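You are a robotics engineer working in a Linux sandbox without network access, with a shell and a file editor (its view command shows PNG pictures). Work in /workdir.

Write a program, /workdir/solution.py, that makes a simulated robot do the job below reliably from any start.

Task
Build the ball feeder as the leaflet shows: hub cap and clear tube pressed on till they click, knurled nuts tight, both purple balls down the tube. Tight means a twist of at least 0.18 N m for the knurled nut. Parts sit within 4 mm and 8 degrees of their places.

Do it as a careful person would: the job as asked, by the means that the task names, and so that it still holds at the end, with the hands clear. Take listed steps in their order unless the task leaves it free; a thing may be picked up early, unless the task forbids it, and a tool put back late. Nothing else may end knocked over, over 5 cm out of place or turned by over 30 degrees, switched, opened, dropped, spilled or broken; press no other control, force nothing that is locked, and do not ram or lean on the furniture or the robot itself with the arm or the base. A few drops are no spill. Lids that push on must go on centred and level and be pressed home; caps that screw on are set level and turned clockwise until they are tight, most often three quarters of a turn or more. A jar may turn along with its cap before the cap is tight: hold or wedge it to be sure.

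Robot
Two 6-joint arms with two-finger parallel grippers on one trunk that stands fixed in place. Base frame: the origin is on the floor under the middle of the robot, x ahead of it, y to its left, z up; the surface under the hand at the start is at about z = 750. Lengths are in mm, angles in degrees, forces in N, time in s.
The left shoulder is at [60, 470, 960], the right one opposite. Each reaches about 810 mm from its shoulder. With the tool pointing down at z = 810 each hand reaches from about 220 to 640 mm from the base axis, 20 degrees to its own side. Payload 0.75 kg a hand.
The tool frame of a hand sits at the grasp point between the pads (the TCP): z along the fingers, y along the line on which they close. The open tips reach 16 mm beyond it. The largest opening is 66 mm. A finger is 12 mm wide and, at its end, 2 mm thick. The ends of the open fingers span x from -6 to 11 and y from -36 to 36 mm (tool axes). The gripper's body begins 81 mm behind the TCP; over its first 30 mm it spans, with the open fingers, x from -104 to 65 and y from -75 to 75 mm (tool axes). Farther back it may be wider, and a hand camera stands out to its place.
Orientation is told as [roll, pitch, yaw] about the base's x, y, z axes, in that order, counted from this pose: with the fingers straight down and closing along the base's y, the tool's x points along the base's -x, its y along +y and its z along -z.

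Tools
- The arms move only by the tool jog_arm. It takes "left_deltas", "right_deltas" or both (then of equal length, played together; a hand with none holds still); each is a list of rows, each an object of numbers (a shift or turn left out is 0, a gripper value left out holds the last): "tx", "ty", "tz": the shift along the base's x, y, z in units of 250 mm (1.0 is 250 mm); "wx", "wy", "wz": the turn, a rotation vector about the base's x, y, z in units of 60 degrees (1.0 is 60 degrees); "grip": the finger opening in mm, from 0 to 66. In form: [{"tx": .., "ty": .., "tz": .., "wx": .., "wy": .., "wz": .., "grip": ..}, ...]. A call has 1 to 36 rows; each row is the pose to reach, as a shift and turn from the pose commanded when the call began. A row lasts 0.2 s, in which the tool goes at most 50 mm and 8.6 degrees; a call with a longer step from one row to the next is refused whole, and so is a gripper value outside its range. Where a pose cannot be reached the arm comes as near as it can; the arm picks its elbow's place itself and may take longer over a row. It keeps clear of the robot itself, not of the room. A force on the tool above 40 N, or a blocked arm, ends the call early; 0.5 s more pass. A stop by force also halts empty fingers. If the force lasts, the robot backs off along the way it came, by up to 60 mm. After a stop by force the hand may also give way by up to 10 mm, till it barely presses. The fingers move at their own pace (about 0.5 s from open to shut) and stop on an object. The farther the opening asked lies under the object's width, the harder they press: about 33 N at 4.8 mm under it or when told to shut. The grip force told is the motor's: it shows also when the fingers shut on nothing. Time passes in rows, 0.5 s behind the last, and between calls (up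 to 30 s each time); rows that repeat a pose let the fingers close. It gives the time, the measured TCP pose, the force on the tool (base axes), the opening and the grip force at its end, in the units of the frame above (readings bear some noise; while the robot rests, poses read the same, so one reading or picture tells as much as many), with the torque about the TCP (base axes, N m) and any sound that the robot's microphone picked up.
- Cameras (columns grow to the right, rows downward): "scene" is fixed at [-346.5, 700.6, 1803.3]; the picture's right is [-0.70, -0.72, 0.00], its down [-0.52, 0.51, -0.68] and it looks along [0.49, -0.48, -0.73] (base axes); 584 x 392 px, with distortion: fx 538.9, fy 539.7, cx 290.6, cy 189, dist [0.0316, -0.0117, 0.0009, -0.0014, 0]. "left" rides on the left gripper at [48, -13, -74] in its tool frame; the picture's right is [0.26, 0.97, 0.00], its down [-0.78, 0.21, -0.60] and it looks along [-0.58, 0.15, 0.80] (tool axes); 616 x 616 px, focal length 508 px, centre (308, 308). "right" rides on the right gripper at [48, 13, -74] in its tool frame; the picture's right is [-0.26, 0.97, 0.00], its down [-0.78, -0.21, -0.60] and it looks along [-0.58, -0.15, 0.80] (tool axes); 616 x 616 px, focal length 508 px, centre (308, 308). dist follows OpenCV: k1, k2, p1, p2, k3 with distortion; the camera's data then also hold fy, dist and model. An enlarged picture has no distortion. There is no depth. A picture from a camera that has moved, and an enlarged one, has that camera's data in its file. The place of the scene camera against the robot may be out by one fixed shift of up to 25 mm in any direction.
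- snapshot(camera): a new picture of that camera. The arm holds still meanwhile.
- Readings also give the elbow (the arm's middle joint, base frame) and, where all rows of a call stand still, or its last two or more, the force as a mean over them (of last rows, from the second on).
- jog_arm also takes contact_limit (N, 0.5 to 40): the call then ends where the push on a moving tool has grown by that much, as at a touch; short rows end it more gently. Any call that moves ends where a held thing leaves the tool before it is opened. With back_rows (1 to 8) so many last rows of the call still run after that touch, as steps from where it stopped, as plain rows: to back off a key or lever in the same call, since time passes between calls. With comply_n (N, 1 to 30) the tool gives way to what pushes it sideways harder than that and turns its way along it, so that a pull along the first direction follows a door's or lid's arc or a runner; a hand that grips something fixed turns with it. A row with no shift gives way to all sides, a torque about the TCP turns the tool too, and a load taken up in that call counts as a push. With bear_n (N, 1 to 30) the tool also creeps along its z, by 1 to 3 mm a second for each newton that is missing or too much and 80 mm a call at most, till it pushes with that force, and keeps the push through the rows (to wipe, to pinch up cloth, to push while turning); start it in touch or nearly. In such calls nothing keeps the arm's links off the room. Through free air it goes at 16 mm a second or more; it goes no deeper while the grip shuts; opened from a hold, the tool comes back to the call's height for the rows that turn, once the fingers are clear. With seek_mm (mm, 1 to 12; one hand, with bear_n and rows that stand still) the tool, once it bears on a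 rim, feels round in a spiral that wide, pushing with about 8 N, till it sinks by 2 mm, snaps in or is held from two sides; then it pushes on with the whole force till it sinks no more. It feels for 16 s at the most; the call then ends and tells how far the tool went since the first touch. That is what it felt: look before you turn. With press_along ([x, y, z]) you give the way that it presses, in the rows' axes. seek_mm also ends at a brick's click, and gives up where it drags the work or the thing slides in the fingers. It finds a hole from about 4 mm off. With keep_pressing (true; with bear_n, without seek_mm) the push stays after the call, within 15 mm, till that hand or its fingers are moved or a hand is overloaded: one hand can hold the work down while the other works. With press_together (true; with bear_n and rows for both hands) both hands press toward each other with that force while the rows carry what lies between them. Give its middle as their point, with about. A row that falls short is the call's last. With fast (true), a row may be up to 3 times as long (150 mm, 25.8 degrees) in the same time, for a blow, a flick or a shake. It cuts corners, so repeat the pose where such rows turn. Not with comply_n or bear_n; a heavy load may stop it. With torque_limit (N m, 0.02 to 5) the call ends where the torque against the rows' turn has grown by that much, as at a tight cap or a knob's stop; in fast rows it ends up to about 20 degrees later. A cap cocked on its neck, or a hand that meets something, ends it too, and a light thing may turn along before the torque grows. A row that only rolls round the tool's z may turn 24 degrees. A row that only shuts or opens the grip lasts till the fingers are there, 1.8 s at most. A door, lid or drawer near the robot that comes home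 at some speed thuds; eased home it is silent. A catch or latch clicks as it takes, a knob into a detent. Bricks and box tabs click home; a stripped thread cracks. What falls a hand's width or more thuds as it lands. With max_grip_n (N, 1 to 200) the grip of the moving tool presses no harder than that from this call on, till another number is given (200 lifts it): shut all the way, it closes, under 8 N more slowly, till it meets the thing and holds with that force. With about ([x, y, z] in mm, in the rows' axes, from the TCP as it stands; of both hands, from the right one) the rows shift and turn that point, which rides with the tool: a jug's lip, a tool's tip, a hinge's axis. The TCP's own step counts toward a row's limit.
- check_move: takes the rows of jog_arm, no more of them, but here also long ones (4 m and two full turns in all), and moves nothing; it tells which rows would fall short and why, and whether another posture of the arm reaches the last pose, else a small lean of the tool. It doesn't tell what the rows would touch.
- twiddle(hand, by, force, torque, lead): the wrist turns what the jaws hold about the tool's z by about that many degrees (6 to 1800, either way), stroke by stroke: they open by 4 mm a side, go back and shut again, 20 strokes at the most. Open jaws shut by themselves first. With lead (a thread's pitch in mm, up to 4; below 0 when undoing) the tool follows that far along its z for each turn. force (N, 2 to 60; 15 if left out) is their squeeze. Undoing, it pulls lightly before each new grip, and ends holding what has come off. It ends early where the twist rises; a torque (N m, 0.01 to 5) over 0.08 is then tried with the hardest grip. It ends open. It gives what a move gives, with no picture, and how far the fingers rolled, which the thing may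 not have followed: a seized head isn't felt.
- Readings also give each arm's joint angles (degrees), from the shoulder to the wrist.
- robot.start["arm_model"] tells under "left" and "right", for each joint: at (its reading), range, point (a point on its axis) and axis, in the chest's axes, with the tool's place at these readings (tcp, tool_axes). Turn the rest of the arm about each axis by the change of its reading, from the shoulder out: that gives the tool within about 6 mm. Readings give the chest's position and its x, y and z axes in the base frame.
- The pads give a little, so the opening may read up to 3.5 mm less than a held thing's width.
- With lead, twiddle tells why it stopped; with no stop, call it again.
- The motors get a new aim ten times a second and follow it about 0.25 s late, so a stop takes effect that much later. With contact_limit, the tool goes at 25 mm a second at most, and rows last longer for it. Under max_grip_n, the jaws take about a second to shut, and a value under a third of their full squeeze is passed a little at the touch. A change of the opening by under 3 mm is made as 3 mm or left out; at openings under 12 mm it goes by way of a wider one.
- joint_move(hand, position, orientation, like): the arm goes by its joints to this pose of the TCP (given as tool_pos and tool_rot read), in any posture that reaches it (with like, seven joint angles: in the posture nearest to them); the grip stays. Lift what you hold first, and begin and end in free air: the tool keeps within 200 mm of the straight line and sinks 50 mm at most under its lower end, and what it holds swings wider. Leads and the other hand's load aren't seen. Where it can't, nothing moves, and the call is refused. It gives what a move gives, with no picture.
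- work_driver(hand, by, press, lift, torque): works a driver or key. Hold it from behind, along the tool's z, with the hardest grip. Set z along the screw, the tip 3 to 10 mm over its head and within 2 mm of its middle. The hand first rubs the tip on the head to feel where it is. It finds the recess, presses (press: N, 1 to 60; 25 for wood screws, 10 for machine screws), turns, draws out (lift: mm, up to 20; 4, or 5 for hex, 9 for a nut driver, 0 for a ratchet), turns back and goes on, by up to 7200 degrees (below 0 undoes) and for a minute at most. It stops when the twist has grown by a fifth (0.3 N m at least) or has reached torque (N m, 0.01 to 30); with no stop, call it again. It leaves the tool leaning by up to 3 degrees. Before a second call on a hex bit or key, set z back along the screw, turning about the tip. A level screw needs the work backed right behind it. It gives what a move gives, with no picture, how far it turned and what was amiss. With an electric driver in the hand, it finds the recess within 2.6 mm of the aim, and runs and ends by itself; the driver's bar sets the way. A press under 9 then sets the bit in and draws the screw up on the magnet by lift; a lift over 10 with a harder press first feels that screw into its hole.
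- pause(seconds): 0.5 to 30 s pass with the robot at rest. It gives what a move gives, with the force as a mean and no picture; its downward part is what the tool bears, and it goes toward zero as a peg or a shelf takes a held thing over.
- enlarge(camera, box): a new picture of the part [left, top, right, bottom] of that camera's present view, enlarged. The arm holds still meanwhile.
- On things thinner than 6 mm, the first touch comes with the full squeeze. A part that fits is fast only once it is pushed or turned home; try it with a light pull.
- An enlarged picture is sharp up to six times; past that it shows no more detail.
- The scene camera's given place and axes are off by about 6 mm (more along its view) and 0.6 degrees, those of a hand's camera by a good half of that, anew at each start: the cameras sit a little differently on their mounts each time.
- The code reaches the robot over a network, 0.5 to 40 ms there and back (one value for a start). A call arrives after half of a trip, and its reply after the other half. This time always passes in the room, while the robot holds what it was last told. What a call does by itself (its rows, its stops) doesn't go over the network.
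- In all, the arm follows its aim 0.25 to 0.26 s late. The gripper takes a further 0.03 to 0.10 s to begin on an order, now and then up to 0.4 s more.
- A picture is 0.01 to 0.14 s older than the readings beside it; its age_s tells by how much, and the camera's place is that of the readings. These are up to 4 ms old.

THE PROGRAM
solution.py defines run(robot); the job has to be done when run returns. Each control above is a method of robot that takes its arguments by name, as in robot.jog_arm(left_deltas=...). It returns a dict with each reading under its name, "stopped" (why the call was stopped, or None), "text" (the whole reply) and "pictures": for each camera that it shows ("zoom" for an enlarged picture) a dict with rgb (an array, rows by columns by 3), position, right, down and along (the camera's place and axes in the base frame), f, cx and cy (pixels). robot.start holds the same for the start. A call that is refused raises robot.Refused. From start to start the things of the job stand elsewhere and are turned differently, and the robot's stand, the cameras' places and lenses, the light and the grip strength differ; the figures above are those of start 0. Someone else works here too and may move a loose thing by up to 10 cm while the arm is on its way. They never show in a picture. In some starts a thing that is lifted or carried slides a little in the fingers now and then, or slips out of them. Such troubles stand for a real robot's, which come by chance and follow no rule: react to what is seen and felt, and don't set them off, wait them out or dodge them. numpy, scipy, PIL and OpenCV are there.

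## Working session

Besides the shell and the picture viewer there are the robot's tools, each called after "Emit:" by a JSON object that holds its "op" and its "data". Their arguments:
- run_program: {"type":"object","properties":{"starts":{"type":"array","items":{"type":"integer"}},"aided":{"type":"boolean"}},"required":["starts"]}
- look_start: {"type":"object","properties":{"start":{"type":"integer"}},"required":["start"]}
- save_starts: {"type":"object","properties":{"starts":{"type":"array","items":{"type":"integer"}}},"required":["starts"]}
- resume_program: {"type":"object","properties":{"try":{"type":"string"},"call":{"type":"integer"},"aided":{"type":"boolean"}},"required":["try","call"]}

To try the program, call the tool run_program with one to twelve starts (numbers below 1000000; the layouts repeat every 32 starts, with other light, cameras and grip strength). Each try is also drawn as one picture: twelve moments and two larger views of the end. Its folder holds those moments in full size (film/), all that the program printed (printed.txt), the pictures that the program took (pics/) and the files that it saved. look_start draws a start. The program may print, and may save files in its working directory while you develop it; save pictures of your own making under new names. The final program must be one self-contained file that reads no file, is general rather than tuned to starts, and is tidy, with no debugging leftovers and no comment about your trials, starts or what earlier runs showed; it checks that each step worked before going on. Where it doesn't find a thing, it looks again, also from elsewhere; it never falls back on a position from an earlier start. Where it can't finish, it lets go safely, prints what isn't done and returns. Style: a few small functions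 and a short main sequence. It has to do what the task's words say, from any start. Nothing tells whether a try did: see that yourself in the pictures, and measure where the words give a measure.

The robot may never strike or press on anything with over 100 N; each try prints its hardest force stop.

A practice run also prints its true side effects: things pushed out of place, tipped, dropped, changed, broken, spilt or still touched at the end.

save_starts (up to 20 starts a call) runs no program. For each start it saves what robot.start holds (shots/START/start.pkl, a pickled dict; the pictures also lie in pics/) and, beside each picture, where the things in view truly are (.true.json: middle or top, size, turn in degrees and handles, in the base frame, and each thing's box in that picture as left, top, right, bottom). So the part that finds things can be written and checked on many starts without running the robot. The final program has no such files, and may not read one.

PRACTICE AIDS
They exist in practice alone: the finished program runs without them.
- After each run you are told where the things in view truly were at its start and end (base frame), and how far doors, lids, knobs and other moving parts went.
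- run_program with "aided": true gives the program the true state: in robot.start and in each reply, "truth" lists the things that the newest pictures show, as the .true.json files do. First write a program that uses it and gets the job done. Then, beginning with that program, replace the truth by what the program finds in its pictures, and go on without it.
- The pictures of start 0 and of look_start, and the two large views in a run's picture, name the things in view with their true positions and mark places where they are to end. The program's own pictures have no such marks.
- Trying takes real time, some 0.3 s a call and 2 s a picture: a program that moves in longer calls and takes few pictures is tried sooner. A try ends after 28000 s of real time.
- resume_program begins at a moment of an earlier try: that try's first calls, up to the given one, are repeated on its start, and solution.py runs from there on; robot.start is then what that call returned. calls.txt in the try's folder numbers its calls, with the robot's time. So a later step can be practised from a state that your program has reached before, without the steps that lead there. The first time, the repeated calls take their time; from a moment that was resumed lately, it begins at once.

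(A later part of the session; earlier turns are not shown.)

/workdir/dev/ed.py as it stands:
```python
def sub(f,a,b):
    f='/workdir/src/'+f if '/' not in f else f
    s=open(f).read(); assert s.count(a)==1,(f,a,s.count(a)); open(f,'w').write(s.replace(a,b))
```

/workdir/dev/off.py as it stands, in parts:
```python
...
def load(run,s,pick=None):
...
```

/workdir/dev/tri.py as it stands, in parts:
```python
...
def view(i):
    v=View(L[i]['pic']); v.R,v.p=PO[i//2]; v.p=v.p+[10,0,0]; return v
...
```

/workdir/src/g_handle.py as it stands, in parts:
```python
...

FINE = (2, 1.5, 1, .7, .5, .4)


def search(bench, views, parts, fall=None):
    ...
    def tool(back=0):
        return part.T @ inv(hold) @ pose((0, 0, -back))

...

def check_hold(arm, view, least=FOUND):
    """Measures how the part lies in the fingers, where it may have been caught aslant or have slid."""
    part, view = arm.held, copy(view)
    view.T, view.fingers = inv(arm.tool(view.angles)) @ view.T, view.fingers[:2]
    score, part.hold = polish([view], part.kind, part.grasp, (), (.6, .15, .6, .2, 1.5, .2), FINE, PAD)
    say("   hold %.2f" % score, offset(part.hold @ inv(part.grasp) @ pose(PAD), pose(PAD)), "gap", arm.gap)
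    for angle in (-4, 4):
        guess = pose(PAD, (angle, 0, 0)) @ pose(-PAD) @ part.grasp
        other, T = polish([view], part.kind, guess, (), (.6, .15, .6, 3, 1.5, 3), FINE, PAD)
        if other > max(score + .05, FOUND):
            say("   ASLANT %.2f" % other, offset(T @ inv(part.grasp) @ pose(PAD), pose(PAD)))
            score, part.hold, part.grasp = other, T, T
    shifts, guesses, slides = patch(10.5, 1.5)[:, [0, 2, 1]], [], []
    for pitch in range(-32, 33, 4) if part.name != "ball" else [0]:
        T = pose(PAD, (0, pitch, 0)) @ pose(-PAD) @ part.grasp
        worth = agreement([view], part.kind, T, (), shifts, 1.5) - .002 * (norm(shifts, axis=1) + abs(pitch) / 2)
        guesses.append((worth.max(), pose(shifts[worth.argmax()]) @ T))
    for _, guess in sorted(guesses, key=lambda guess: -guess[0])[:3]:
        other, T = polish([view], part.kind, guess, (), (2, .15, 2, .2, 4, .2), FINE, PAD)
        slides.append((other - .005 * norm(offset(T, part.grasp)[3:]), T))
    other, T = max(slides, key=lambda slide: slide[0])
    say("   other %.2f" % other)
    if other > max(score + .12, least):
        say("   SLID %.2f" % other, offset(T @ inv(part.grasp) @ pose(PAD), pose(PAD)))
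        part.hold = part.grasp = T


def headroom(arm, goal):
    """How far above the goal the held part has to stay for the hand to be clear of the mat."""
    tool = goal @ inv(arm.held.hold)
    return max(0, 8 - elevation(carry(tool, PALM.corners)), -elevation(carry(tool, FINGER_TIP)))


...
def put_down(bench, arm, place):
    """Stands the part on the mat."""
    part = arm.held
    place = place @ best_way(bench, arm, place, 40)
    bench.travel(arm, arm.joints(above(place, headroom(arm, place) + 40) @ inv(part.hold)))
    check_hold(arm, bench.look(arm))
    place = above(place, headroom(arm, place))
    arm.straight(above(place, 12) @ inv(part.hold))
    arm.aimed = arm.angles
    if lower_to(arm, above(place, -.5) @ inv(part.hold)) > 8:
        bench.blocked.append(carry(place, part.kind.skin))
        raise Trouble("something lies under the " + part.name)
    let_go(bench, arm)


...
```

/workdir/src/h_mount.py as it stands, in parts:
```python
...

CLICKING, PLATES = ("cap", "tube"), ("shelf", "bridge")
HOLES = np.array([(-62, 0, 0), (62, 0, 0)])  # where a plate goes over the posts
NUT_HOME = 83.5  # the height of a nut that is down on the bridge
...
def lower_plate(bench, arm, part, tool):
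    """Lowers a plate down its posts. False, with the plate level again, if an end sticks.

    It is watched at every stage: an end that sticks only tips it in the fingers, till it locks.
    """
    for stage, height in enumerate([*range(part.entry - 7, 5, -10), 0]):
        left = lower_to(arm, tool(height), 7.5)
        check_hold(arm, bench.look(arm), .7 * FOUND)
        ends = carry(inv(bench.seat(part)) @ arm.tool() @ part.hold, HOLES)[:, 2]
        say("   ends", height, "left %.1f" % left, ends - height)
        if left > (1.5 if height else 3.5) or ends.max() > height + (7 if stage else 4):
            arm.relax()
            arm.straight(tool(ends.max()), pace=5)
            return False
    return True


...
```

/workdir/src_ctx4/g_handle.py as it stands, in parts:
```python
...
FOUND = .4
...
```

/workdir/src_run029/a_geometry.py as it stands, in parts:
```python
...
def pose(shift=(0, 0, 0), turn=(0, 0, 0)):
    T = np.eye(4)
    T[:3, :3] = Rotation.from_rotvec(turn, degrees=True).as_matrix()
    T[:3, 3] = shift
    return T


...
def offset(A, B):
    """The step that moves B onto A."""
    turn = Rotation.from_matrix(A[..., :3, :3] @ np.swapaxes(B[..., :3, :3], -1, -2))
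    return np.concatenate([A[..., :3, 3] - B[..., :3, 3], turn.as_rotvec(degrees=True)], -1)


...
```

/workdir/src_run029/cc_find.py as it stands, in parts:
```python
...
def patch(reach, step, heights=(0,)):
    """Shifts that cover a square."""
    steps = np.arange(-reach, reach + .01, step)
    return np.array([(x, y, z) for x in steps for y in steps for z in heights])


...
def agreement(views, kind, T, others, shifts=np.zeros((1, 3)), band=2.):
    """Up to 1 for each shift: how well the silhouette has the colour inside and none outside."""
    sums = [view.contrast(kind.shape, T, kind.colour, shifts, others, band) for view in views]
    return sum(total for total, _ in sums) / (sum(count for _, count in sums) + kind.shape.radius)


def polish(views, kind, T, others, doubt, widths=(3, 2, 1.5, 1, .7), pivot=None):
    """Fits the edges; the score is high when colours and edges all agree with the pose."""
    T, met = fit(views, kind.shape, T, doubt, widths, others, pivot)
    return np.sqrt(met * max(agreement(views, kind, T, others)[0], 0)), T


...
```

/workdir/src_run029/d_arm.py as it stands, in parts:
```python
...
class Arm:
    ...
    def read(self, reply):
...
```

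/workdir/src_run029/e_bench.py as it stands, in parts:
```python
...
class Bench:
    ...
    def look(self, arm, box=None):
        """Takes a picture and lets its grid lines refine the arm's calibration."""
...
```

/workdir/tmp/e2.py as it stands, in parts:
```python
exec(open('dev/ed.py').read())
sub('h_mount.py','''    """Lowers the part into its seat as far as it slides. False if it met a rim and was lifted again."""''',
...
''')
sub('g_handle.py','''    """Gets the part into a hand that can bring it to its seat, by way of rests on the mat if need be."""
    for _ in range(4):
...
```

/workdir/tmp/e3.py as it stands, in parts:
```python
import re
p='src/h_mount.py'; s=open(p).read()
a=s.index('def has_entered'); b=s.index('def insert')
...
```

View /workdir/tmp/a.png

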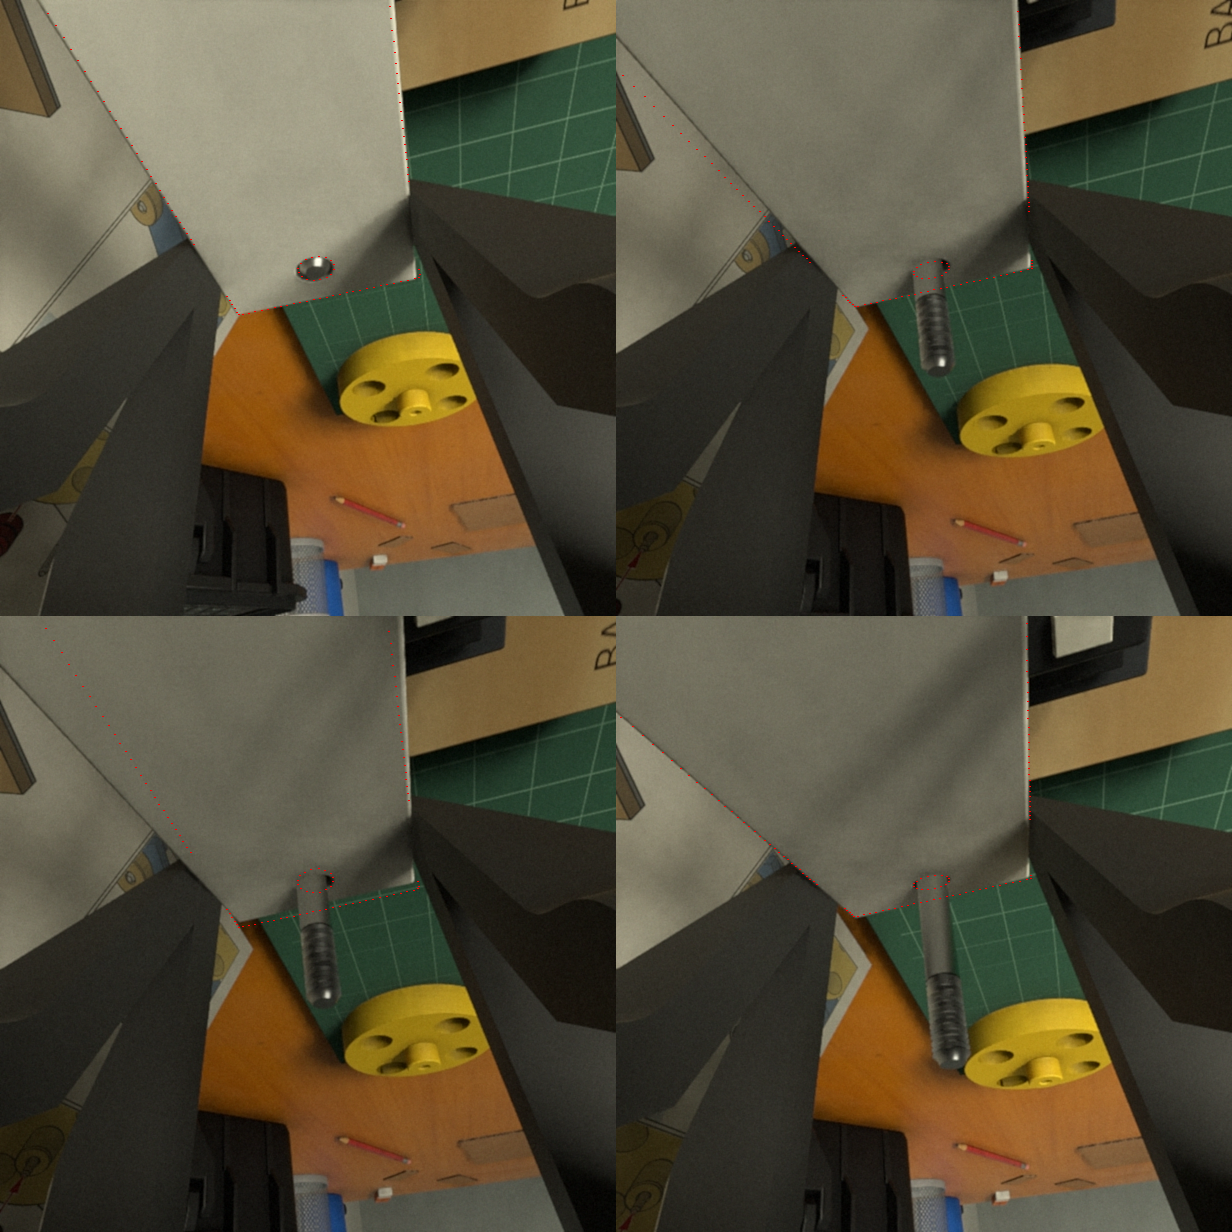

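```bash
cd /workdir; cat src/e_bench.py; cat src/d_arm.py
```

```text
# ---------------------------------------------------------------- the bench

SIGHT_LINE = unit(np.array([-.38, 0, .95]))
# For the left arm (mirrored for the right): the point looked at, its distance, yaw and tilt.
BASE_VIEWS = [((-20, 0, 20), 290, -70, -10), ((-30, 20, 20), 290, 5, 10)]
MAT_VIEWS = [((-150, 40, 0), 330, -50, -18), ((-20, 190, 0), 330, -10, 0),
             ((-165, 170, 0), 330, -40, -22), ((-150, 320, 0), 330, 30, -15),
             ((-30, 360, 0), 330, -20, -10)]


class Part:
    """One part of the kit, and its seat on the part that takes it (its host; None is the base).

    The entry is how far above its seat the part first meets something. T is its pose if that is
    known, the hold its pose in the hand, and the leads are places where to look for it.
    The fall is where it slipped out, and the failures are the arms and tool poses of failed grips.
    It is placed once it was let go on its seat, mounted once it was seen there, and fast once it
    has clicked or run down its thread.
    """

    def __init__(self, name, host, seat, entry):
        self.name, self.kind, self.host, self.seat, self.entry = name, KINDS[name], host, seat, entry
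        self.T, self.hold, self.fall, self.leads, self.failures = None, None, None, [], []
        self.placed = self.mounted = self.fast = False

    @property
    def middle(self):
        return carry(self.T, self.kind.shape.middle)


def kit():
    """The parts in the leaflet's order."""
    servo = Part("servo", None, pose((0, 10, 18), (0, 0, -90)), 25.5)
    bridge = Part("bridge", None, pose((32, 0, 56), (0, 0, 90)), 43)
    tube = Part("tube", bridge, pose((0, 0, 28)), 7)
    return [servo, Part("chute", None, pose((-22, -37.1, 18), (0, 0, -90)), 3),
            Part("shelf", None, pose((32, 0, 51), (0, 0, 90)), 48),
            Part("wheel", servo, pose((10, 0, 39)), 37), Part("cap", servo, pose((10, 0, 69)), 7),
            bridge, *[Part("nut", None, pose((*post, 90)), 9) for post in POSTS],
            tube, *[Part("ball", tube, pose((0, 0, 53)), 0) for _ in range(2)]]


def shift_base(views, T, step, others, riders):
    """Shifts and turns the base by a few such steps, to where its outline suits the wood's colour."""
    shifts, options = patch(3 * step, step * .75), []
    for angle in np.arange(-3, 4) * step * .6:
        U = T @ spin(angle)
        hiding = others + [(shape, U @ V) for shape, V in riders]
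        sums = [view.contrast(SLAB, U, "wood", shifts, hiding, step) for view in views]
        worth = sum(total for total, _ in sums) / (sum(count for _, count in sums) + 50)
        worth -= .01 * (norm(shifts, axis=1) + abs(angle)) / step
        options.append((worth.max(), pose(shifts[worth.argmax()]) @ U))
    return max(options, key=lambda option: option[0])[1]


class Bench:
    """What is known of the work place, and looking and moving about in it."""

    def __init__(self, robot):
        self.robot, self.arms = robot, [Arm(robot, "left"), Arm(robot, "right")]
        self.base, self.parts, self.busy, self.blocked = np.eye(4), kit(), self.arms[0], []

    def things(self, but=()):
        """The shape and pose of all that stands on the bench."""
        return [(BASE, self.base), (FITTINGS, np.eye(4))] + [
            (p.kind.shape, p.T) for p in self.parts if p.T is not None and p not in but]

    def loose(self):
        """The parts that are neither placed nor in a hand."""
        return [p for p in self.parts if not p.placed and all(arm.held is not p for arm in self.arms)]

    def perched(self, part):
        """Whether the part was last seen up on the work."""
        return part.T is not None and BASE.distance(carry(inv(self.base) @ part.T, part.kind.skin)) < 5

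    def seat(self, part):
        return (part.host.T if part.host else self.base) @ part.seat

    def clearance(self, points, but=(), reach=30.):
        """How near the points come to the bench or to anything on it."""
        return self.distance(points, but, min(reach, elevation(points)))

    def distance(self, points, but, reach):
        """How near the points come to the things on the bench; reach if they stay farther off."""
        low, high = points.min(0), points.max(0)
        for shape, T in self.things(but) + [(BACK_OF_TABLE, np.eye(4))]:
            middle = carry(T, shape.middle)
            if norm(middle - np.clip(middle, low, high)) < shape.radius + reach:
                reach = shape.distance(carry(inv(T), points), reach)
        return reach

    def load(self, arm):
        """Points on the hand and on what it holds, in the tool frame."""
        points = [PALM_SKIN, hand_skin(arm.gap)[::4]]
        if arm.held:
            points.append(carry(arm.held.hold, arm.held.kind.skin))
        return np.vstack(points)

    def travel(self, arm, goal, grip=OPEN):
        """Goes to the joint angles in an arc that is high enough, with the other arm out of the way."""
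        for other in self.arms:
            if other is not arm:
                self.park(other)
        self.busy = arm
        self.arc(arm, goal, None if arm.held else grip)

    def arc(self, arm, goal, grip=None):
        load, ends, options = self.load(arm), np.array([arm.angles, goal]), []
        heights = arm.tool(ends)[:, 2, 3]
        levers = np.radians(norm(forward(ends)[:, :2, 3], axis=1))
        for level in (0, 70, 100, 130, 170, 210, 250, 300):
            tops = ends - np.outer(np.maximum(level - heights, 0) / levers, np.eye(6)[1])
            path = between(tops, 2.5)
            gaps = [self.clearance(carry(T, load)) for T in arm.tool(path)] + [7 * arm.room(path).min()]
            options.append((min(gaps), -level, tops))
            if min(gaps) > 25:
                break
        tops = max(options, key=lambda option: option[:2])[2]
        arm.follow(between([ends[0], *tops, ends[1]]), grip=grip)

    def park(self, arm):
        goal = np.array([-8 * arm.sign, 5, 85, 0, 90, 0])
        if np.abs(arm.angles - goal).max() > 5:
            self.arc(arm, goal)

    def aim(self, arm, point, distance, yaw, tilt, lowest=0):
        """Joint angles from which the camera sees the point well, turned about as wished."""
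        wishes = [(abs(a) / 30 + abs(b - tilt) / 10, hand_pose(yaw + a, b))
                  for a in range(-180, 180, 15) for b in np.r_[tilt, -40:51:10]]
        costs, poses = map(np.array, zip(*wishes))
        poses[:, :3, 3] = point - poses[:, :3, :3] @ (arm.mount[:3, 3] * (1, 0, 1) + distance * SIGHT_LINE)
        angles, load = arm.joints(poses), self.load(arm)
        costs = costs + arm.strain(angles) + np.where(poses[:, 2, 3] < lowest, np.inf, 0)
        for i in np.argsort(costs)[:np.isfinite(costs).sum()]:
            if self.clearance(carry(poses[i], load)) > 22:
                return angles[i]
        return None

    def look(self, arm, box=None):
        """Takes a picture and lets its grid lines refine the arm's calibration."""
        view = arm.picture(box)
        fix = fix_camera(view, view.grid_lines(), view.T, (2, .5))
        say("   look", fix and offset(fix[0], view.T))
        if fix:
            arm.add_fix(view.angles, *fix)
            arm.place(view)
        return view

    def anchor(self, arm, view, reach):
        """Fixes a camera that is far off: the grid gives all but whole steps, the base gives those."""
        lines = view.grid_lines()
        fix = len(lines[0]) > 400 and fix_camera(view, lines, rough_camera(view, lines), (10, 2))
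        if not fix:
            return False
        steps, scores = np.arange(-reach, reach + 1, GRID), []
        shifts = [pose((x, y, 0)) for x in steps for y in steps]
        for shift in shifts:
            view.T = shift @ fix[0]
            total, count = view.contrast(SLAB, np.eye(4), "wood", np.zeros((1, 3)), band=4)
            scores.append(total[0] / (count + 150))
        best = np.argsort(scores)[::-1]
        if scores[best[0]] < .35 or scores[best[0]] < 1.15 * scores[best[1]]:
            return False
        arm.add_fix(view.angles, shifts[best[0]] @ fix[0], fix[1])
        return True

    def calibrate(self, arm):
        """Finds the base from high up, then views it from several sides."""
        views = []
        for x, y, yaw in ((300, 130, -20), (340, 40, -30), (270, 200, -15), (380, 120, -40), (300, 0, 0)):
            T = pose((x, y * arm.sign, 1060) - arm.shoulder) @ hand_pose(yaw * arm.sign)
            self.travel(arm, backward(T))
            views.append(arm.picture())
            if self.anchor(arm, views[-1], 220):
                break
        else:
            raise Trouble("the feeder's base was not found")
        for point, distance, yaw, tilt in BASE_VIEWS:
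            point = np.multiply(point, (1, arm.sign, 1))
            self.travel(arm, self.aim(arm, point, distance, yaw * arm.sign, tilt, 150))
            views.append(arm.picture())
            self.anchor(arm, views[-1], 40)
        views += self.sweep(arm)
        if not arm.learn_mount(views[:4]) and not arm.learn_mount(views[4:]):
            raise Trouble("the %s camera does not show its fingers" % arm.side)
        for view in views:
            arm.place(view)
        return views

    def sweep(self, arm, turn=0):
        """Views of this arm's half of the mat."""
        views = []
        for point, distance, yaw, tilt in MAT_VIEWS:
            point = np.multiply(point, (1, arm.sign, 1))
            goal = self.aim(arm, point, distance, (yaw + turn) * arm.sign, tilt, 150)
            if goal is not None:
                self.travel(arm, goal)
                views.append(self.look(arm))
        return views

    def nearest_arm(self, point):
        return min(self.arms, key=lambda arm: norm(arm.calibration[12:14] - point[:2]))

    def view_round(self, arm, point, distance, turns, tilt=0):
        """Views of the point from several sides."""
        x, y = point[:2] - arm.calibration[12:14]
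        views = []
        for turn in turns:
            goal = self.aim(arm, point, distance, np.degrees(np.arctan2(y, x)) + turn, tilt, 70)
            if goal is not None:
                self.travel(arm, goal)
                views.append(self.look(arm))
        return views

    def follow_base(self, views, searches=((), (3, 1.5), (8, 4, 2), (12, 12, 8, 4, 2), (32, 20, 12, 8, 4, 2))):
        """Fits the base, which may have slid, with all that is mounted on it. Gives the share that fits."""
        mounted = [part for part in self.parts if part.mounted and part.T is not None]
        riders = [(part.kind.shape, inv(self.base) @ part.T) for part in mounted if part.name != "tube"]
        others, results = self.things(mounted)[1:], []
        for steps in searches:
            T = self.base
            for step in steps:
                T = shift_base(views, T, step, others, riders)
            results.append(fit(views, BASE, T, (3, 3, .01, .01, .01, 2), (4, 3, 2, 1.5, 1, .7, .5), others,
                               riders=riders))
            say("   base", offset(results[-1][0], self.base)[[0, 1, 5]], "at", offset(results[-1][0], np.eye(4))[[0, 1, 5]], "met %.2f" % results[-1][1])
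            if results[-1][1] > .7:
                break
        return max(results, key=lambda result: result[1])

    def check_base(self, view):
        """Lets the base follow a view that shows it well. False if the view speaks against its pose."""
        if len(view.outline(BASE, self.base, self.things()[1:])[0]) < 100:
            return True
        T, met = self.follow_base([view], [()])
        if met > .72:
            self.move_base(T)
        return met > .45

    def find_base(self):
        """Views the work from two sides with an empty hand, from more if the base is not clear."""
        arm = min(self.arms, key=lambda arm: (arm.held is not None, arm is not self.busy))
        for distance, turns in ((270, (30, -35)), (350, (-60, 0, 55))):
            views = self.view_round(arm, carry(self.base, (0, 0, 30)), distance, turns)
            T, met = self.follow_base(views)
            if met > .55:
                self.move_base(T)
                return views
        raise Trouble("the feeder's base was not found")

    def allow_slide(self):
        for arm in self.arms:
            arm.allow_slide()

    def move_base(self, T):
        for part in self.parts:
            if part.mounted and part.T is not None:
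                part.T = T @ inv(self.base) @ part.T
        self.base = T

# ---------------------------------------------------------------- the arms

UPPER_ARM, UPPER_BEND, FOREARM, HAND_LENGTH = 305.85, 11.228, 300, 200
JOINT_LOW = np.array([-150, -60, 33, -110, 14, -168])
JOINT_HIGH = np.array([150, 67, 158, 110, 120, 168])
JOINT_SLACK = np.array([.12, .55, .35, .1, .2, .1])
SLACK_GROWTH = np.array([0, .007, .002, 0, 0, 0])  # for each degree that the upper arm leans out
PITCH_JOINTS = np.array([0, 1, 1, 0, 1, 0])
JOINT_STIFFNESS = np.array([80, 330, 300, 60, 100, 25])  # N m per radian
ROW_KEYS = ("tx", "ty", "tz", "wx", "wy", "wz")
ROW_UNITS = np.array([250, 250, 250, 60, 60, 60])
OPEN = 66
DECK_FRONT, DECK_TOP, COLUMN_RADIUS = 123, -127, 80
# How far the joint zeros, the camera's mount and the shoulder's place may be off, and the board slide.
CALIBRATION_DOUBT = np.r_[[3] * 6, [.15] * 3, [.2] * 3, 999, 999, 10, .3, .3, .3, 3, 3, .3]


def forward(angles):
    """Tool poses in the shoulder's frame."""
    q = np.radians(angles)
    upper, fore = q[..., 1] + np.radians(UPPER_BEND), q[..., 1] + q[..., 2]
    out = UPPER_ARM * np.sin(upper) + FOREARM * np.sin(fore)
    wrist = [out * np.cos(q[..., 0]), out * np.sin(q[..., 0]),
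             UPPER_ARM * np.cos(upper) + FOREARM * np.cos(fore)]
    T = np.zeros(q.shape[:-1] + (4, 4)) + np.eye(4)
    T[..., :3, :3] = (Rotation.from_euler("ZY", np.stack([q[..., 0], fore], -1))
                      * Rotation.from_euler("ZYZ", q[..., 3:])).as_matrix()
    T[..., :3, 3] = np.stack(wrist, -1) + HAND_LENGTH * T[..., :3, 2]
    return T


def backward(T):
    """Joint angles for tool poses in the shoulder's frame; out of reach, the arm is stretched."""
    x, y, z = np.moveaxis(T[..., :3, 3] - HAND_LENGTH * T[..., :3, 2], -1, 0)
    span = (x * x + y * y + z * z - UPPER_ARM ** 2 - FOREARM ** 2) / (2 * UPPER_ARM * FOREARM)
    elbow, swing = np.arccos(np.clip(span, -1, .985)), np.arctan2(y, x)
    upper = np.arctan2(np.hypot(x, y), z) - np.arctan2(FOREARM * np.sin(elbow),
                                                       UPPER_ARM + FOREARM * np.cos(elbow))
    c, s, cf, sf = np.cos(swing), np.sin(swing), np.cos(upper + elbow), np.sin(upper + elbow)
    axes = np.array([[c * cf, s * cf, -sf], [-s, c, 0 * c], [c * sf, s * sf, cf]])
    Q = np.moveaxis(axes, (0, 1), (-2, -1)) @ T[..., :3, :3]
    angles = [swing, upper, elbow, np.arctan2(Q[..., 1, 2], Q[..., 0, 2]),
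              np.arccos(np.clip(Q[..., 2, 2], -1, 1)), np.arctan2(Q[..., 2, 1], -Q[..., 2, 0])]
    return np.degrees(np.stack(angles, -1)) + (0, -UPPER_BEND, UPPER_BEND, 0, 0, 0)


def deck_room(T):
    """How far the hand is from the robot's deck and the arm's column, for tool poses in the shoulder's frame."""
    x, y, z = np.moveaxis(T[..., :3, :3] @ HAND_POINTS.T + T[..., :3, 3:], -2, 0)
    return np.minimum(np.maximum(x - DECK_FRONT, z - DECK_TOP), np.hypot(x, y) - COLUMN_RADIUS).min(-1)


def between(corners, step=.5):
    """A dense path of joint angles through the corners."""
    legs = [np.linspace(a, b, int(np.abs(b - a).max() / step) + 2) for a, b in zip(corners, corners[1:])]
    return np.vstack(legs)


class Arm:
    """One arm: its readings, its calibration against the bench, and its moves."""

    def __init__(self, robot, side):
        self.robot, self.side, self.sign = robot, side, 1 if side == "left" else -1
        self.shoulder = np.array([60, 470 * self.sign, 960])
        self.slack, self.held, self.fixes, self.mat_tone = np.zeros(6), None, [], None
        self.clicked, self.older_fixes = False, 0
        self.read(robot.start)
        self.aimed = self.angles
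        given = View(robot.start["pictures"][side]).given
        self.mount = inv(pose(self.shoulder) @ forward(self.angles)) @ given
        self.expected = np.r_[np.zeros(12), self.shoulder - (470, -40, 757), np.zeros(6)]
        self.calibration = self.expected.copy()

    def read(self, reply):
        T = pose(np.array(reply[self.side + "_tool_pos"]) - self.shoulder)
        T[:3, :3] = Rotation.from_euler("xyz", reply[self.side + "_tool_rot"], degrees=True).as_matrix()
        self.angles, self.reply = backward(T @ FINGERS_DOWN), reply
        self.clicked |= "snap" in str(reply.get("heard"))
        self.gap = reply[self.side + "_finger_gap"]
        self.force = np.array(reply[self.side + "_contact_force"])
        self.torque = np.array(reply[self.side + "_ft_torque"])
        return reply

    def tool(self, angles=None, calibration=None):
        """Where the tool truly is at these joint readings."""
        x = self.calibration if calibration is None else calibration
        return pose(x[12:15], x[15:18]) @ forward((self.angles if angles is None else angles) + x[:6])

    def camera(self, angles, calibration=None):
        x = self.calibration if calibration is None else calibration
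        return self.tool(angles, x) @ pose(x[6:9], x[9:12]) @ self.mount

    def joints(self, T):
        x = self.calibration
        return backward(inv(pose(x[12:15], x[15:18])) @ T) - x[:6]

    def room(self, angles):
        """The room to the deck, both as the robot reckons it and as it truly is."""
        return np.minimum(deck_room(forward(angles)), deck_room(forward(angles + self.calibration[:6])))

    def strain(self, angles):
        """A cost that grows toward the joints' limits and the deck, and is infinite beyond them."""
        room = np.minimum(angles - JOINT_LOW, JOINT_HIGH - angles) / (20, 6, 14, 70, 20, 30)
        room = np.concatenate([room, self.room(angles)[..., None] / 24], -1)
        return np.where((room > 0).all(-1), (np.maximum(0, 1 - room) ** 2).sum(-1), np.inf)

    def add_fix(self, angles, T, information):
        """Takes in a measured pose of the camera."""
        spread = inv(information + np.eye(6) * 1e-3) + np.diag(np.repeat([.15, .03], 3) ** 2)
        self.fixes.append((angles, T, np.linalg.cholesky(inv(spread)).T))
        self.recalibrate(angles)

    def fixed_poses(self, calibration):
        """The measured poses of the camera, the older ones as they are after the work board's slide."""
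        x, y, angle = calibration[18:]
        poses = np.array([T for _, T, _ in self.fixes])
        poses[:self.older_fixes] = pose((x, y, 0), (0, 0, angle)) @ poses[:self.older_fixes]
        return poses

    def allow_slide(self):
        """Notes that the work board may have slid on the table since the fixes so far."""
        poses = self.fixed_poses(self.calibration)
        self.fixes = [(angles, T, weight) for (angles, _, weight), T in zip(self.fixes, poses)]
        self.older_fixes, self.calibration[18:] = len(poses), 0

    def recalibrate(self, angles):
        """Fits the calibration to all fixes, most closely to those near these joint angles."""
        readings, _, weights = map(np.array, zip(*self.fixes))
        near = np.exp(-(norm(readings - angles, axis=1) / 25) ** 2)
        weights = weights * (.3 + .7 * near)[:, None, None]

        def misfit(x):
            errors = weights @ offset(self.camera(readings, x), self.fixed_poses(x))[..., None]
            return np.r_[errors.ravel(), (x - self.expected) / CALIBRATION_DOUBT]

        self.calibration = least_squares(misfit, self.calibration, loss="soft_l1", f_scale=1.5).x

    def learn_mount(self, views):
        """Finds the open fingers in the views, which tells where the tool is for the camera."""
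        tips = Shape([finger(side, np.add(FINGER_TIP, (0, self.gap / 2, 0))) for side in (-1, 1)])
        keep = tips.edges[:, 2] > -15
        tips.edges, tips.is_hole = tips.edges[keep], tips.is_hole[keep]
        for view in views:
            view.T, view.fingers = self.mount, []
        shifts = patch(9, .75, np.arange(-18, 18.1, 1.5)) @ self.mount[:3, :3].T
        scores = sum(view.contrast(tips, np.eye(4), "grey", shifts, band=1)[0] for view in views)
        T, met = fit(views, tips, pose(shifts[scores.argmax()]), [2, 2, 2, .3, .3, .3],
                     (1.2, .8, .6, .4, .4))
        if met > .7:
            self.expected[6:12] = offset(inv(T), np.eye(4))
            self.calibration[6:12] = self.expected[6:12]
            self.recalibrate(self.angles)
        return met > .7

    def picture(self, box=None):
        """A new view, posed as the calibration has it."""
        if box is None:
            picture = self.robot.snapshot(camera=self.side)["pictures"][self.side]
        else:
            picture = self.robot.enlarge(camera=self.side, box=box)["pictures"]["zoom"]
        view = View(picture, self.mat_tone)
        self.mat_tone = view.mat_tone
        view.angles = self.angles = backward(pose(-self.shoulder) @ view.given @ inv(self.mount))
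        self.place(view)
        return view

    def place(self, view):
        view.T = self.camera(view.angles)
        tool = inv(view.T) @ self.tool(view.angles)
        view.fingers = [(FINGERS[k], tool @ pose((0, k * self.gap / 2, 0))) for k in (-1, 1)]
        if self.held:
            view.fingers.append((self.held.kind.shape, tool @ self.held.hold))

    def send(self, steps, grip=None, **options):
        """One call of the arm: steps are shifts and turns from the pose commanded last."""
        rows = [dict(zip(ROW_KEYS, (step / ROW_UNITS).tolist())) for step in steps]
        if grip is not None:
            rows[0]["grip"] = float(np.clip(grip, 0, OPEN))
        try:
            reply = self.read(self.robot.jog_arm(**{self.side + "_deltas": rows}, **options))
        except self.robot.Refused as refusal:
            raise Trouble("a move was refused: %s" % refusal)
        if reply["stopped"] or "out of reach" in reply["text"]:
            self.aimed, self.slack = self.angles, np.zeros(6)
            why = reply["stopped"] or "out of reach"
            raise (Resisted if "torque grew" in why else Trouble)("the %s arm: %s" % (self.side, why))
        if self.lost_hold():
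            raise Trouble("the %s slipped out of the fingers" % self.held.name)

    def lost_hold(self):
        return self.held is not None and self.gap < self.held.width - 4

    def origin(self, trust):
        """Where a move starts: with full trust at the readings, with none where the last was aimed."""
        return self.aimed + trust * (self.angles - self.aimed)

    def follow(self, path, pace=40., trust=1., led=1, **options):
        """Runs along a dense path of joint angles, leading the led joints by their friction's slack."""
        path = np.vstack([self.origin(trust), path])
        aims, haste = [path[0] + self.slack], 3 if options.get("fast") else 1
        for before, after in zip(path, path[1:]):
            band = JOINT_SLACK + SLACK_GROWTH * max(after[1], 0)
            self.slack = np.clip(self.slack + 4 * led * (after - before), -band, band)
            aims.append(after + self.slack)
        aims, self.aimed = np.array(aims), path[-1]
        steps = offset(forward(aims[1:]), forward(aims[:-1]))
        spent = np.maximum(norm(steps[:, :3], axis=1) / pace, norm(steps[:, 3:], axis=1) / min(pace, 8))
        spent = np.r_[0, np.cumsum(spent / haste + 1e-9)]
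        speeds = np.ones(int(spent[-1] + 1.9))
        speeds[[0, -1]] = .55
        marks = np.r_[0, np.cumsum(speeds), speeds.sum()] * spent[-1] / speeds.sum()
        poses = forward(np.array([np.interp(marks, spent, joint) for joint in aims.T]).T)
        for first in range(0, len(poses) - 1, 36):
            self.send(offset(poses[first + 1:first + 37], poses[first]), **options)

    def straight(self, *goals, pace=10., trust=1., **options):
        """Moves the tool along straight lines through the poses."""
        path, start = [], self.tool(self.origin(trust))
        for goal in goals:
            step = offset(goal, start)
            n = int(norm(step) / 2) + 2
            path += [moved(start, step * k / n) for k in range(1, n + 1)]
            start = goal
        self.follow(self.joints(np.array(path)), pace, trust, **options)

    def shift(self, step, pace=6.):
        """Moves the command on by the step, whatever holds the tool up."""
        self.straight(moved(self.tool(self.aimed), step), pace=pace, trust=0)

    def correct(self, step):
        """Shifts the tool by a small step. It goes up and down for it, since joints at rest stick."""
        aim = moved(self.tool(self.aimed), step)
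        self.straight(above(aim, 10), aim, pace=5, trust=0, led=PITCH_JOINTS)

    def aim_at(self, angles):
        poses = forward(np.linspace(self.aimed, angles, 4))
        self.aimed = angles
        self.send(offset(poses[1:], poses[0]))

    def push(self, point, force):
        """Leads the soft joints on, so that the point pushes harder by about this force."""
        local = carry(inv(self.tool()), point)
        shifts = np.array([carry(T, local) - point for T in self.tool(self.angles + .01 * np.eye(6))])
        self.aim_at(self.aimed + np.degrees(shifts @ force / np.radians(.01) / 1000 / JOINT_STIFFNESS))

    def relax(self):
        """Takes the command back to where the tool is, so that it presses on nothing."""
        self.aimed, self.slack = self.aimed + self.slack, np.zeros(6)
        self.aim_at(self.angles)

    def grip(self, opening, rows=1, **options):
        self.send(np.zeros((rows, 6)), opening, **options)
```

```bash
cd /workdir; export OMP_NUM_THREADS=1; cat > dev/t47.py <<'E'
exec(open('/workdir/dev/off.py').read())
rec,V=load(31,13)
K=kit(); p=K[2]
g0=V[0].rec['parts'][2][1]
for v in V[:4]:
    r=v.rec; view=copy(v); view.T=inv(r['tool'])@v.T; view.fingers=view.fingers[:2]
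    out=[]; t=time.time()
    for pitch in range(-12,25,3):
        T=pose(PAD,(0,pitch,0))@pose(-PAD)@g0
        U,met=fit([view],p.kind.shape,T,(1,.15,1.5,.2,2,.2),FINE,(),PAD)
        s,U=polish([view],p.kind,T,(),(1,.15,1.5,.2,2,.2),FINE,PAD)
        o=offset(U@inv(g0)@pose(PAD),pose(PAD))
        out.append('%d:%.2f/%.2f(%.1f z%.1f)'%(pitch,s,met,o[4],o[2]))
    print(r['n'],*out,time.time()-t)
E
python3 dev/t47.py; cat tmp/t45.txt
```

```text
157 -12:0.37/0.41(-10.4 z-0.1) -9:0.57/0.83(-1.8 z-1.1) -6:0.60/0.94(-0.0 z-0.6) -3:0.60/0.94(0.3 z-0.5) 0:0.61/0.95(0.6 z-0.3) 3:0.62/0.97(0.8 z-0.2) 6:0.53/0.71(4.7 z-0.7) 9:0.50/0.60(8.0 z-1.1) 12:0.44/0.52(11.1 z-0.2) 15:0.38/0.56(13.6 z-0.2) 18:0.33/0.54(16.8 z0.5) 21:0.26/0.40(20.3 z0.4) 24:0.23/0.36(23.2 z0.0) 0.28032350540161133
159 -12:0.15/0.26(-12.0 z-0.5) -9:0.15/0.26(-9.4 z-0.8) -6:0.15/0.22(-5.7 z-0.6) -3:0.20/0.28(-1.7 z-0.6) 0:0.24/0.25(1.7 z-0.8) 3:0.33/0.38(5.7 z-0.4) 6:0.38/0.52(9.0 z-1.0) 9:0.51/0.83(12.0 z-1.3) 12:0.53/0.88(13.2 z-0.7) 15:0.53/0.90(13.3 z-0.6) 18:0.40/0.49(16.0 z0.1) 21:0.34/0.52(19.5 z0.0) 24:0.35/0.50(23.5 z0.4) 0.2610459327697754
161 -12:0.12/0.18(-12.0 z-0.3) -9:0.14/0.22(-9.2 z-0.6) -6:0.15/0.26(-6.1 z-0.6) -3:0.13/0.18(-1.5 z-0.1) 0:0.31/0.41(2.1 z0.5) 3:0.36/0.46(5.7 z-0.2) 6:0.39/0.50(8.6 z-0.8) 9:0.43/0.58(11.0 z-1.5) 12:0.52/0.85(13.9 z-1.2) 15:0.54/0.88(14.7 z-0.9) 18:0.53/0.87(14.8 z-0.8) 21:0.41/0.53(19.5 z0.2) 24:0.31/0.46(23.2 z0.2) 0.25309228897094727
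163 -12:0.00/0.34(-11.9 z0.0) -9:0.00/0.35(-9.8 z-0.2) -6:0.04/0.22(-6.3 z-0.3) -3:0.07/0.23(-3.2 z-0.9) 0:0.09/0.18(0.5 z-0.1) 3:0.10/0.20(3.1 z-0.2) 6:0.15/0.22(6.5 z-0.2) 9:0.29/0.27(11.2 z0.1) 12:0.39/0.43(14.0 z-0.5) 15:0.45/0.56(17.2 z-1.1) 18:0.59/0.89(19.7 z-1.7) 21:0.58/0.88(19.8 z-1.6) 24:0.55/0.76(20.8 z-0.8) 0.2501261234283447
0 [390 -40] cap [-123. -282.    7.] 0 cost inf base 40 [('bridge', 6)]
5 [ 440 -140] cap [-130. -173.    7.] 0 cost inf base 40 [('bridge', 6)]
6 [440 -90] cap [-136. -252.    7.] 0 cost inf base 40 [('bridge', 6)]
6 [440 -90] cap [-151. -208.    7.] 0 cost inf base 40 [('bridge', 6)]
8 [ 390 -140] chute [ -84. -216.   14.] 0 cost 10.0 base 40 [('bridge', 0)]
8 [ 390 -140] shelf [ -51. -254.    2.] 0 cost 9.4 base 40 [('bridge', 4), ('nut', 8)]
10 [ 490 -140] shelf [ -59. -246.    2.] 0 cost inf base 40 [('bridge', 4)]
```

```bash
cd /workdir; export OMP_NUM_THREADS=1; python3 - <<'E'
exec(open('dev/ed.py').read())
s=open('src/g_handle.py').read()
a=s.index('def check_hold('); b=s.index('def headroom(')
new='''def tipped(hold, turn):
    """The hold after a turn about the pads."""
    return pose(PAD, turn) @ pose(-PAD) @ hold


def slid_holds(view, part):
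    """The holds that suit the view's colours best, if the part has slid and turned between the pads."""
    shifts, guesses = patch(10.5, 1.5)[:, [0, 2, 1]], []
    for pitch in range(-32, 33, 4) if part.name != "ball" else [0]:
        T = tipped(part.grasp, (0, pitch, 0))
        worth = agreement([view], part.kind, T, (), shifts, 1.5) - .002 * (norm(shifts, axis=1) + abs(pitch) / 2)
        guesses.append((worth.max(), pose(shifts[worth.argmax()]) @ T))
    return [guess for _, guess in sorted(guesses, key=lambda guess: -guess[0])[:3]]


def check_hold(arm, view):
    """Measures how the part lies in the fingers: it may have been caught aslant, or have tipped or slid."""
    part, view = arm.held, copy(view)
    view.T, view.fingers = inv(arm.tool(view.angles)) @ view.T, view.fingers[:2]
    score, part.hold = polish([view], part.kind, part.grasp, (), (.6, .15, .6, .2, 1.5, .2), FINE, PAD)
    say("   hold %.2f" % score, offset(part.hold @ inv(part.grasp) @ pose(PAD), pose(PAD)), "gap", arm.gap)

    def consider(guesses, doubt, margin, least=FOUND, toll=0.):
        fits = [polish([view], part.kind, guess, (), doubt, FINE, PAD) for guess in guesses]
        other, T = max(((s - toll * norm(offset(T, part.grasp)[3:]), T) for s, T in fits), key=lambda x: x[0])
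        say("   other %.2f" % other, "CHANGED" * bool(other > max(score + margin, least)), margin, least, offset(T @ inv(part.grasp) @ pose(PAD), pose(PAD)))
        if other <= max(score + margin, least):
            return score
        part.hold = part.grasp = T
        return other

    if part.name in PLATES:
        pitches = [tipped(part.grasp, (0, angle, 0)) for angle in range(-20, 21, 4)]
        score = consider(pitches, (1, .15, 1.5, .2, 2, .2), .05, .8 * FOUND)
    score = consider([tipped(part.grasp, (angle, 0, 0)) for angle in (-4, 4)], (.6, .15, .6, 3, 1.5, 3), .05)
    consider(slid_holds(view, part), (2, .15, 2, .2, 4, .2), .12, toll=.005)


'''
open('src/g_handle.py','w').write(s[:a]+new+s[b:])
sub('g_handle.py','FINE = (2, 1.5, 1, .7, .5, .4)\n','FINE = (2, 1.5, 1, .7, .5, .4)\nCLICKING, PLATES = ("cap", "tube"), ("shelf", "bridge")\n')
sub('h_mount.py','CLICKING, PLATES = ("cap", "tube"), ("shelf", "bridge")\n','')
sub('h_mount.py','check_hold(arm, bench.look(arm), .7 * FOUND)','check_hold(arm, bench.look(arm))')
E
cat > dev/t47.py <<'E'
exec(open('/workdir/dev/off.py').read())
class A: pass
rec,V=load(31,13)
K=kit(); p=K[2]
a=A(); a.held=p; a.gap=39.3
g0=V[0].rec['parts'][2][1]
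for v in V[:4]:
    r=v.rec; a.tool=lambda ang=None,r=r: r['tool']
    p.hold=p.grasp=g0
    t=time.time(); check_hold(a,v); print(r['n'],'pitch',offset(p.hold@inv(g0)@pose(PAD),pose(PAD)),time.time()-t)
say=lambda *a:None
for run,ss in ((29,(9,10,12,13,15,51)),(28,(0,1,4,5,8,49)),(26,(17,18,19,20,21))):
  for s in ss:
    rec,V=load(run,s,lambda k,r:r['held'] in (2,5))
    out=[]
    for i,v in enumerate(V):
        r=v.rec; p=K[r['held']]; a.held=p; a.tool=lambda ang=None,r=r: r['tool']
        g=r['parts'][r['held']][1]; p.hold=p.grasp=g
        check_hold(a,v); o=offset(p.hold@inv(g)@pose(PAD),pose(PAD))
        out.append('%d%s:%.1f%s'%(r['n'],p.name[0],o[4],'*(%.1f,%.1f)'%(o[0],o[2]) if p.grasp is not g else ''))
    print(run,s,*out)
E
python3 dev/t47.py
```

```text
   hold 0.61 [ 0.07  0.11 -0.19  0.02  0.69  0.2 ] gap 39.3
   other 0.61  0.05 0.36000000000000004 [ 0.82  0.1  -0.9  -0.01 -0.66  0.05]
   other 0.63  0.05 0.45 [-0.11 -0.04 -0.21  0.81  1.76  0.96]
   other 0.61  0.12 0.45 [ 0.2   0.13 -0.35  0.02  0.58  0.21]
157 pitch [ 0.07  0.11 -0.19  0.02  0.69  0.2 ] 0.2211458683013916
   hold 0.24 [0.12 0.08 0.01 0.01 1.21 0.04] gap 39.3
   other 0.54 CHANGED 0.05 0.36000000000000004 [-0.19  0.05 -0.55  0.07 13.4   0.17]
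   other 0.54  0.05 0.45 [-0.06 -0.11  0.1   1.2  -0.67 -0.17]
   other 0.50  0.12 0.45 [-1.6  -0.06  1.45  0.1   0.57  0.11]
159 pitch [-0.19  0.05 -0.55  0.07 13.4   0.17] 0.21161293983459473
   hold 0.31 [ 0.51  0.1   0.43  0.01  1.43 -0.  ] gap 39.3
   other 0.54 CHANGED 0.05 0.36000000000000004 [-0.02  0.04 -0.89  0.08 14.7   0.12]
   other 0.52  0.05 0.45 [ 0.04 -0.    0.01  0.04 -0.75 -0.55]
   other 0.54  0.12 0.45 [-0.18 -0.04  0.19  0.07  0.2   0.07]
161 pitch [-0.02  0.04 -0.89  0.08 14.7   0.12] 0.21709680557250977
   hold 0.09 [-0.1   0.03 -0.02  0.    0.32 -0.  ] gap 39.3
   other 0.58 CHANGED 0.05 0.36000000000000004 [ 0.21 -0.02 -1.61  0.11 19.76  0.1 ]
   other 0.58  0.05 0.45 [ 0.05  0.03  0.08  0.29 -0.77 -0.89]
   other 0.58  0.12 0.45 [-0.1  -0.05  0.12  0.11  0.09  0.07]
163 pitch [ 0.21 -0.02 -1.61  0.11 19.76  0.1 ] 0.22029995918273926
29 9 114s:-0.0 116s:-0.0 125s:0.0 207b:-0.6 209b:-0.6 218b:-0.6
29 10 165s:0.4 167s:0.1 171s:-0.0 176s:0.3 181s:1.3 187s:2.9 196s:1.7 214s:2.6 241s:0.1 243s:0.1 253s:0.3 372b:-0.1 374b:-0.4 385b:-0.2
29 12 169s:-0.5 171s:-0.5 178s:-0.5 262b:-0.1 264b:-0.0 269b:0.4
29 13 175s:-3.8*(0.5,0.4) 177s:-3.8*(0.5,0.4) 182s:0.2 188s:0.1 223s:-22.4*(-0.5,0.6) 225s:-30.7*(-1.3,3.0) 227s:-31.7*(-0.7,2.2) 229s:-24.0*(0.1,0.1) 231s:-31.6*(-0.8,2.4) 233s:-17.5*(0.3,1.1) 254s:-0.2 256s:-0.2 263s:0.4 350b:-0.4 352b:-0.5 358b:-0.6
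29 15
29 51 169s:0.2 171s:0.4 180s:1.1 272b:0.0 274b:0.0 278b:0.1
28 0 114s:-0.1 116s:-0.1 122s:2.6 126s:0.6 131s:1.8 136s:1.1 144s:1.7 156s:0.2 158s:0.1 165s:0.1 253b:0.2 255b:0.2 262b:1.0 267b:0.8 273b:1.1 279b:2.6 285b:2.5 298b:0.6 300b:0.7 308b:1.6
28 1 117s:0.0 119s:-0.1 123s:0.1 220b:-0.3 222b:-0.3 231b:-0.3
28 4 146s:-0.0 148s:-0.0 155s:0.0 160s:-0.0 164s:-0.0 269b:-0.1 271b:-0.2 278b:-0.1
28 5 138s:-0.0 140s:-0.0 144s:0.0 244b:0.1 246b:0.0 254b:-0.5
28 8 154s:0.0 156s:0.1 163s:0.0 251b:-0.1 253b:-0.1 260b:0.0
28 49 170s:-0.2 172s:0.1 180s:-0.0 285b:-0.7 287b:-0.6 293b:-0.4
26 17
26 18 289s:0.0 291s:0.0 297s:0.0 417b:-0.2 419b:-0.2 424b:-0.2
26 19 159s:-0.1 161s:-0.1 168s:3.1 232s:-7.0*(-1.3,-2.1) 247s:-1.0 249s:-1.1 251s:-1.4 253s:-1.2 255s:-1.3 269s:-1.5 283s:-0.9 297s:-1.5*(1.1,2.1) 311s:-0.7 313s:-0.9 315s:-1.1 317s:-1.5*(1.1,2.0) 319s:-0.9 333s:-1.7*(1.1,2.3) 339s:-0.3 349s:-0.6
26 20 115s:0.1 117s:0.1 125s:-0.1 209b:-0.0 211b:-0.0 217b:1.5
26 21 128s:-0.6 130s:-0.9 137s:-1.3 414b:0.0 416b:-0.2 422b:0.1
```

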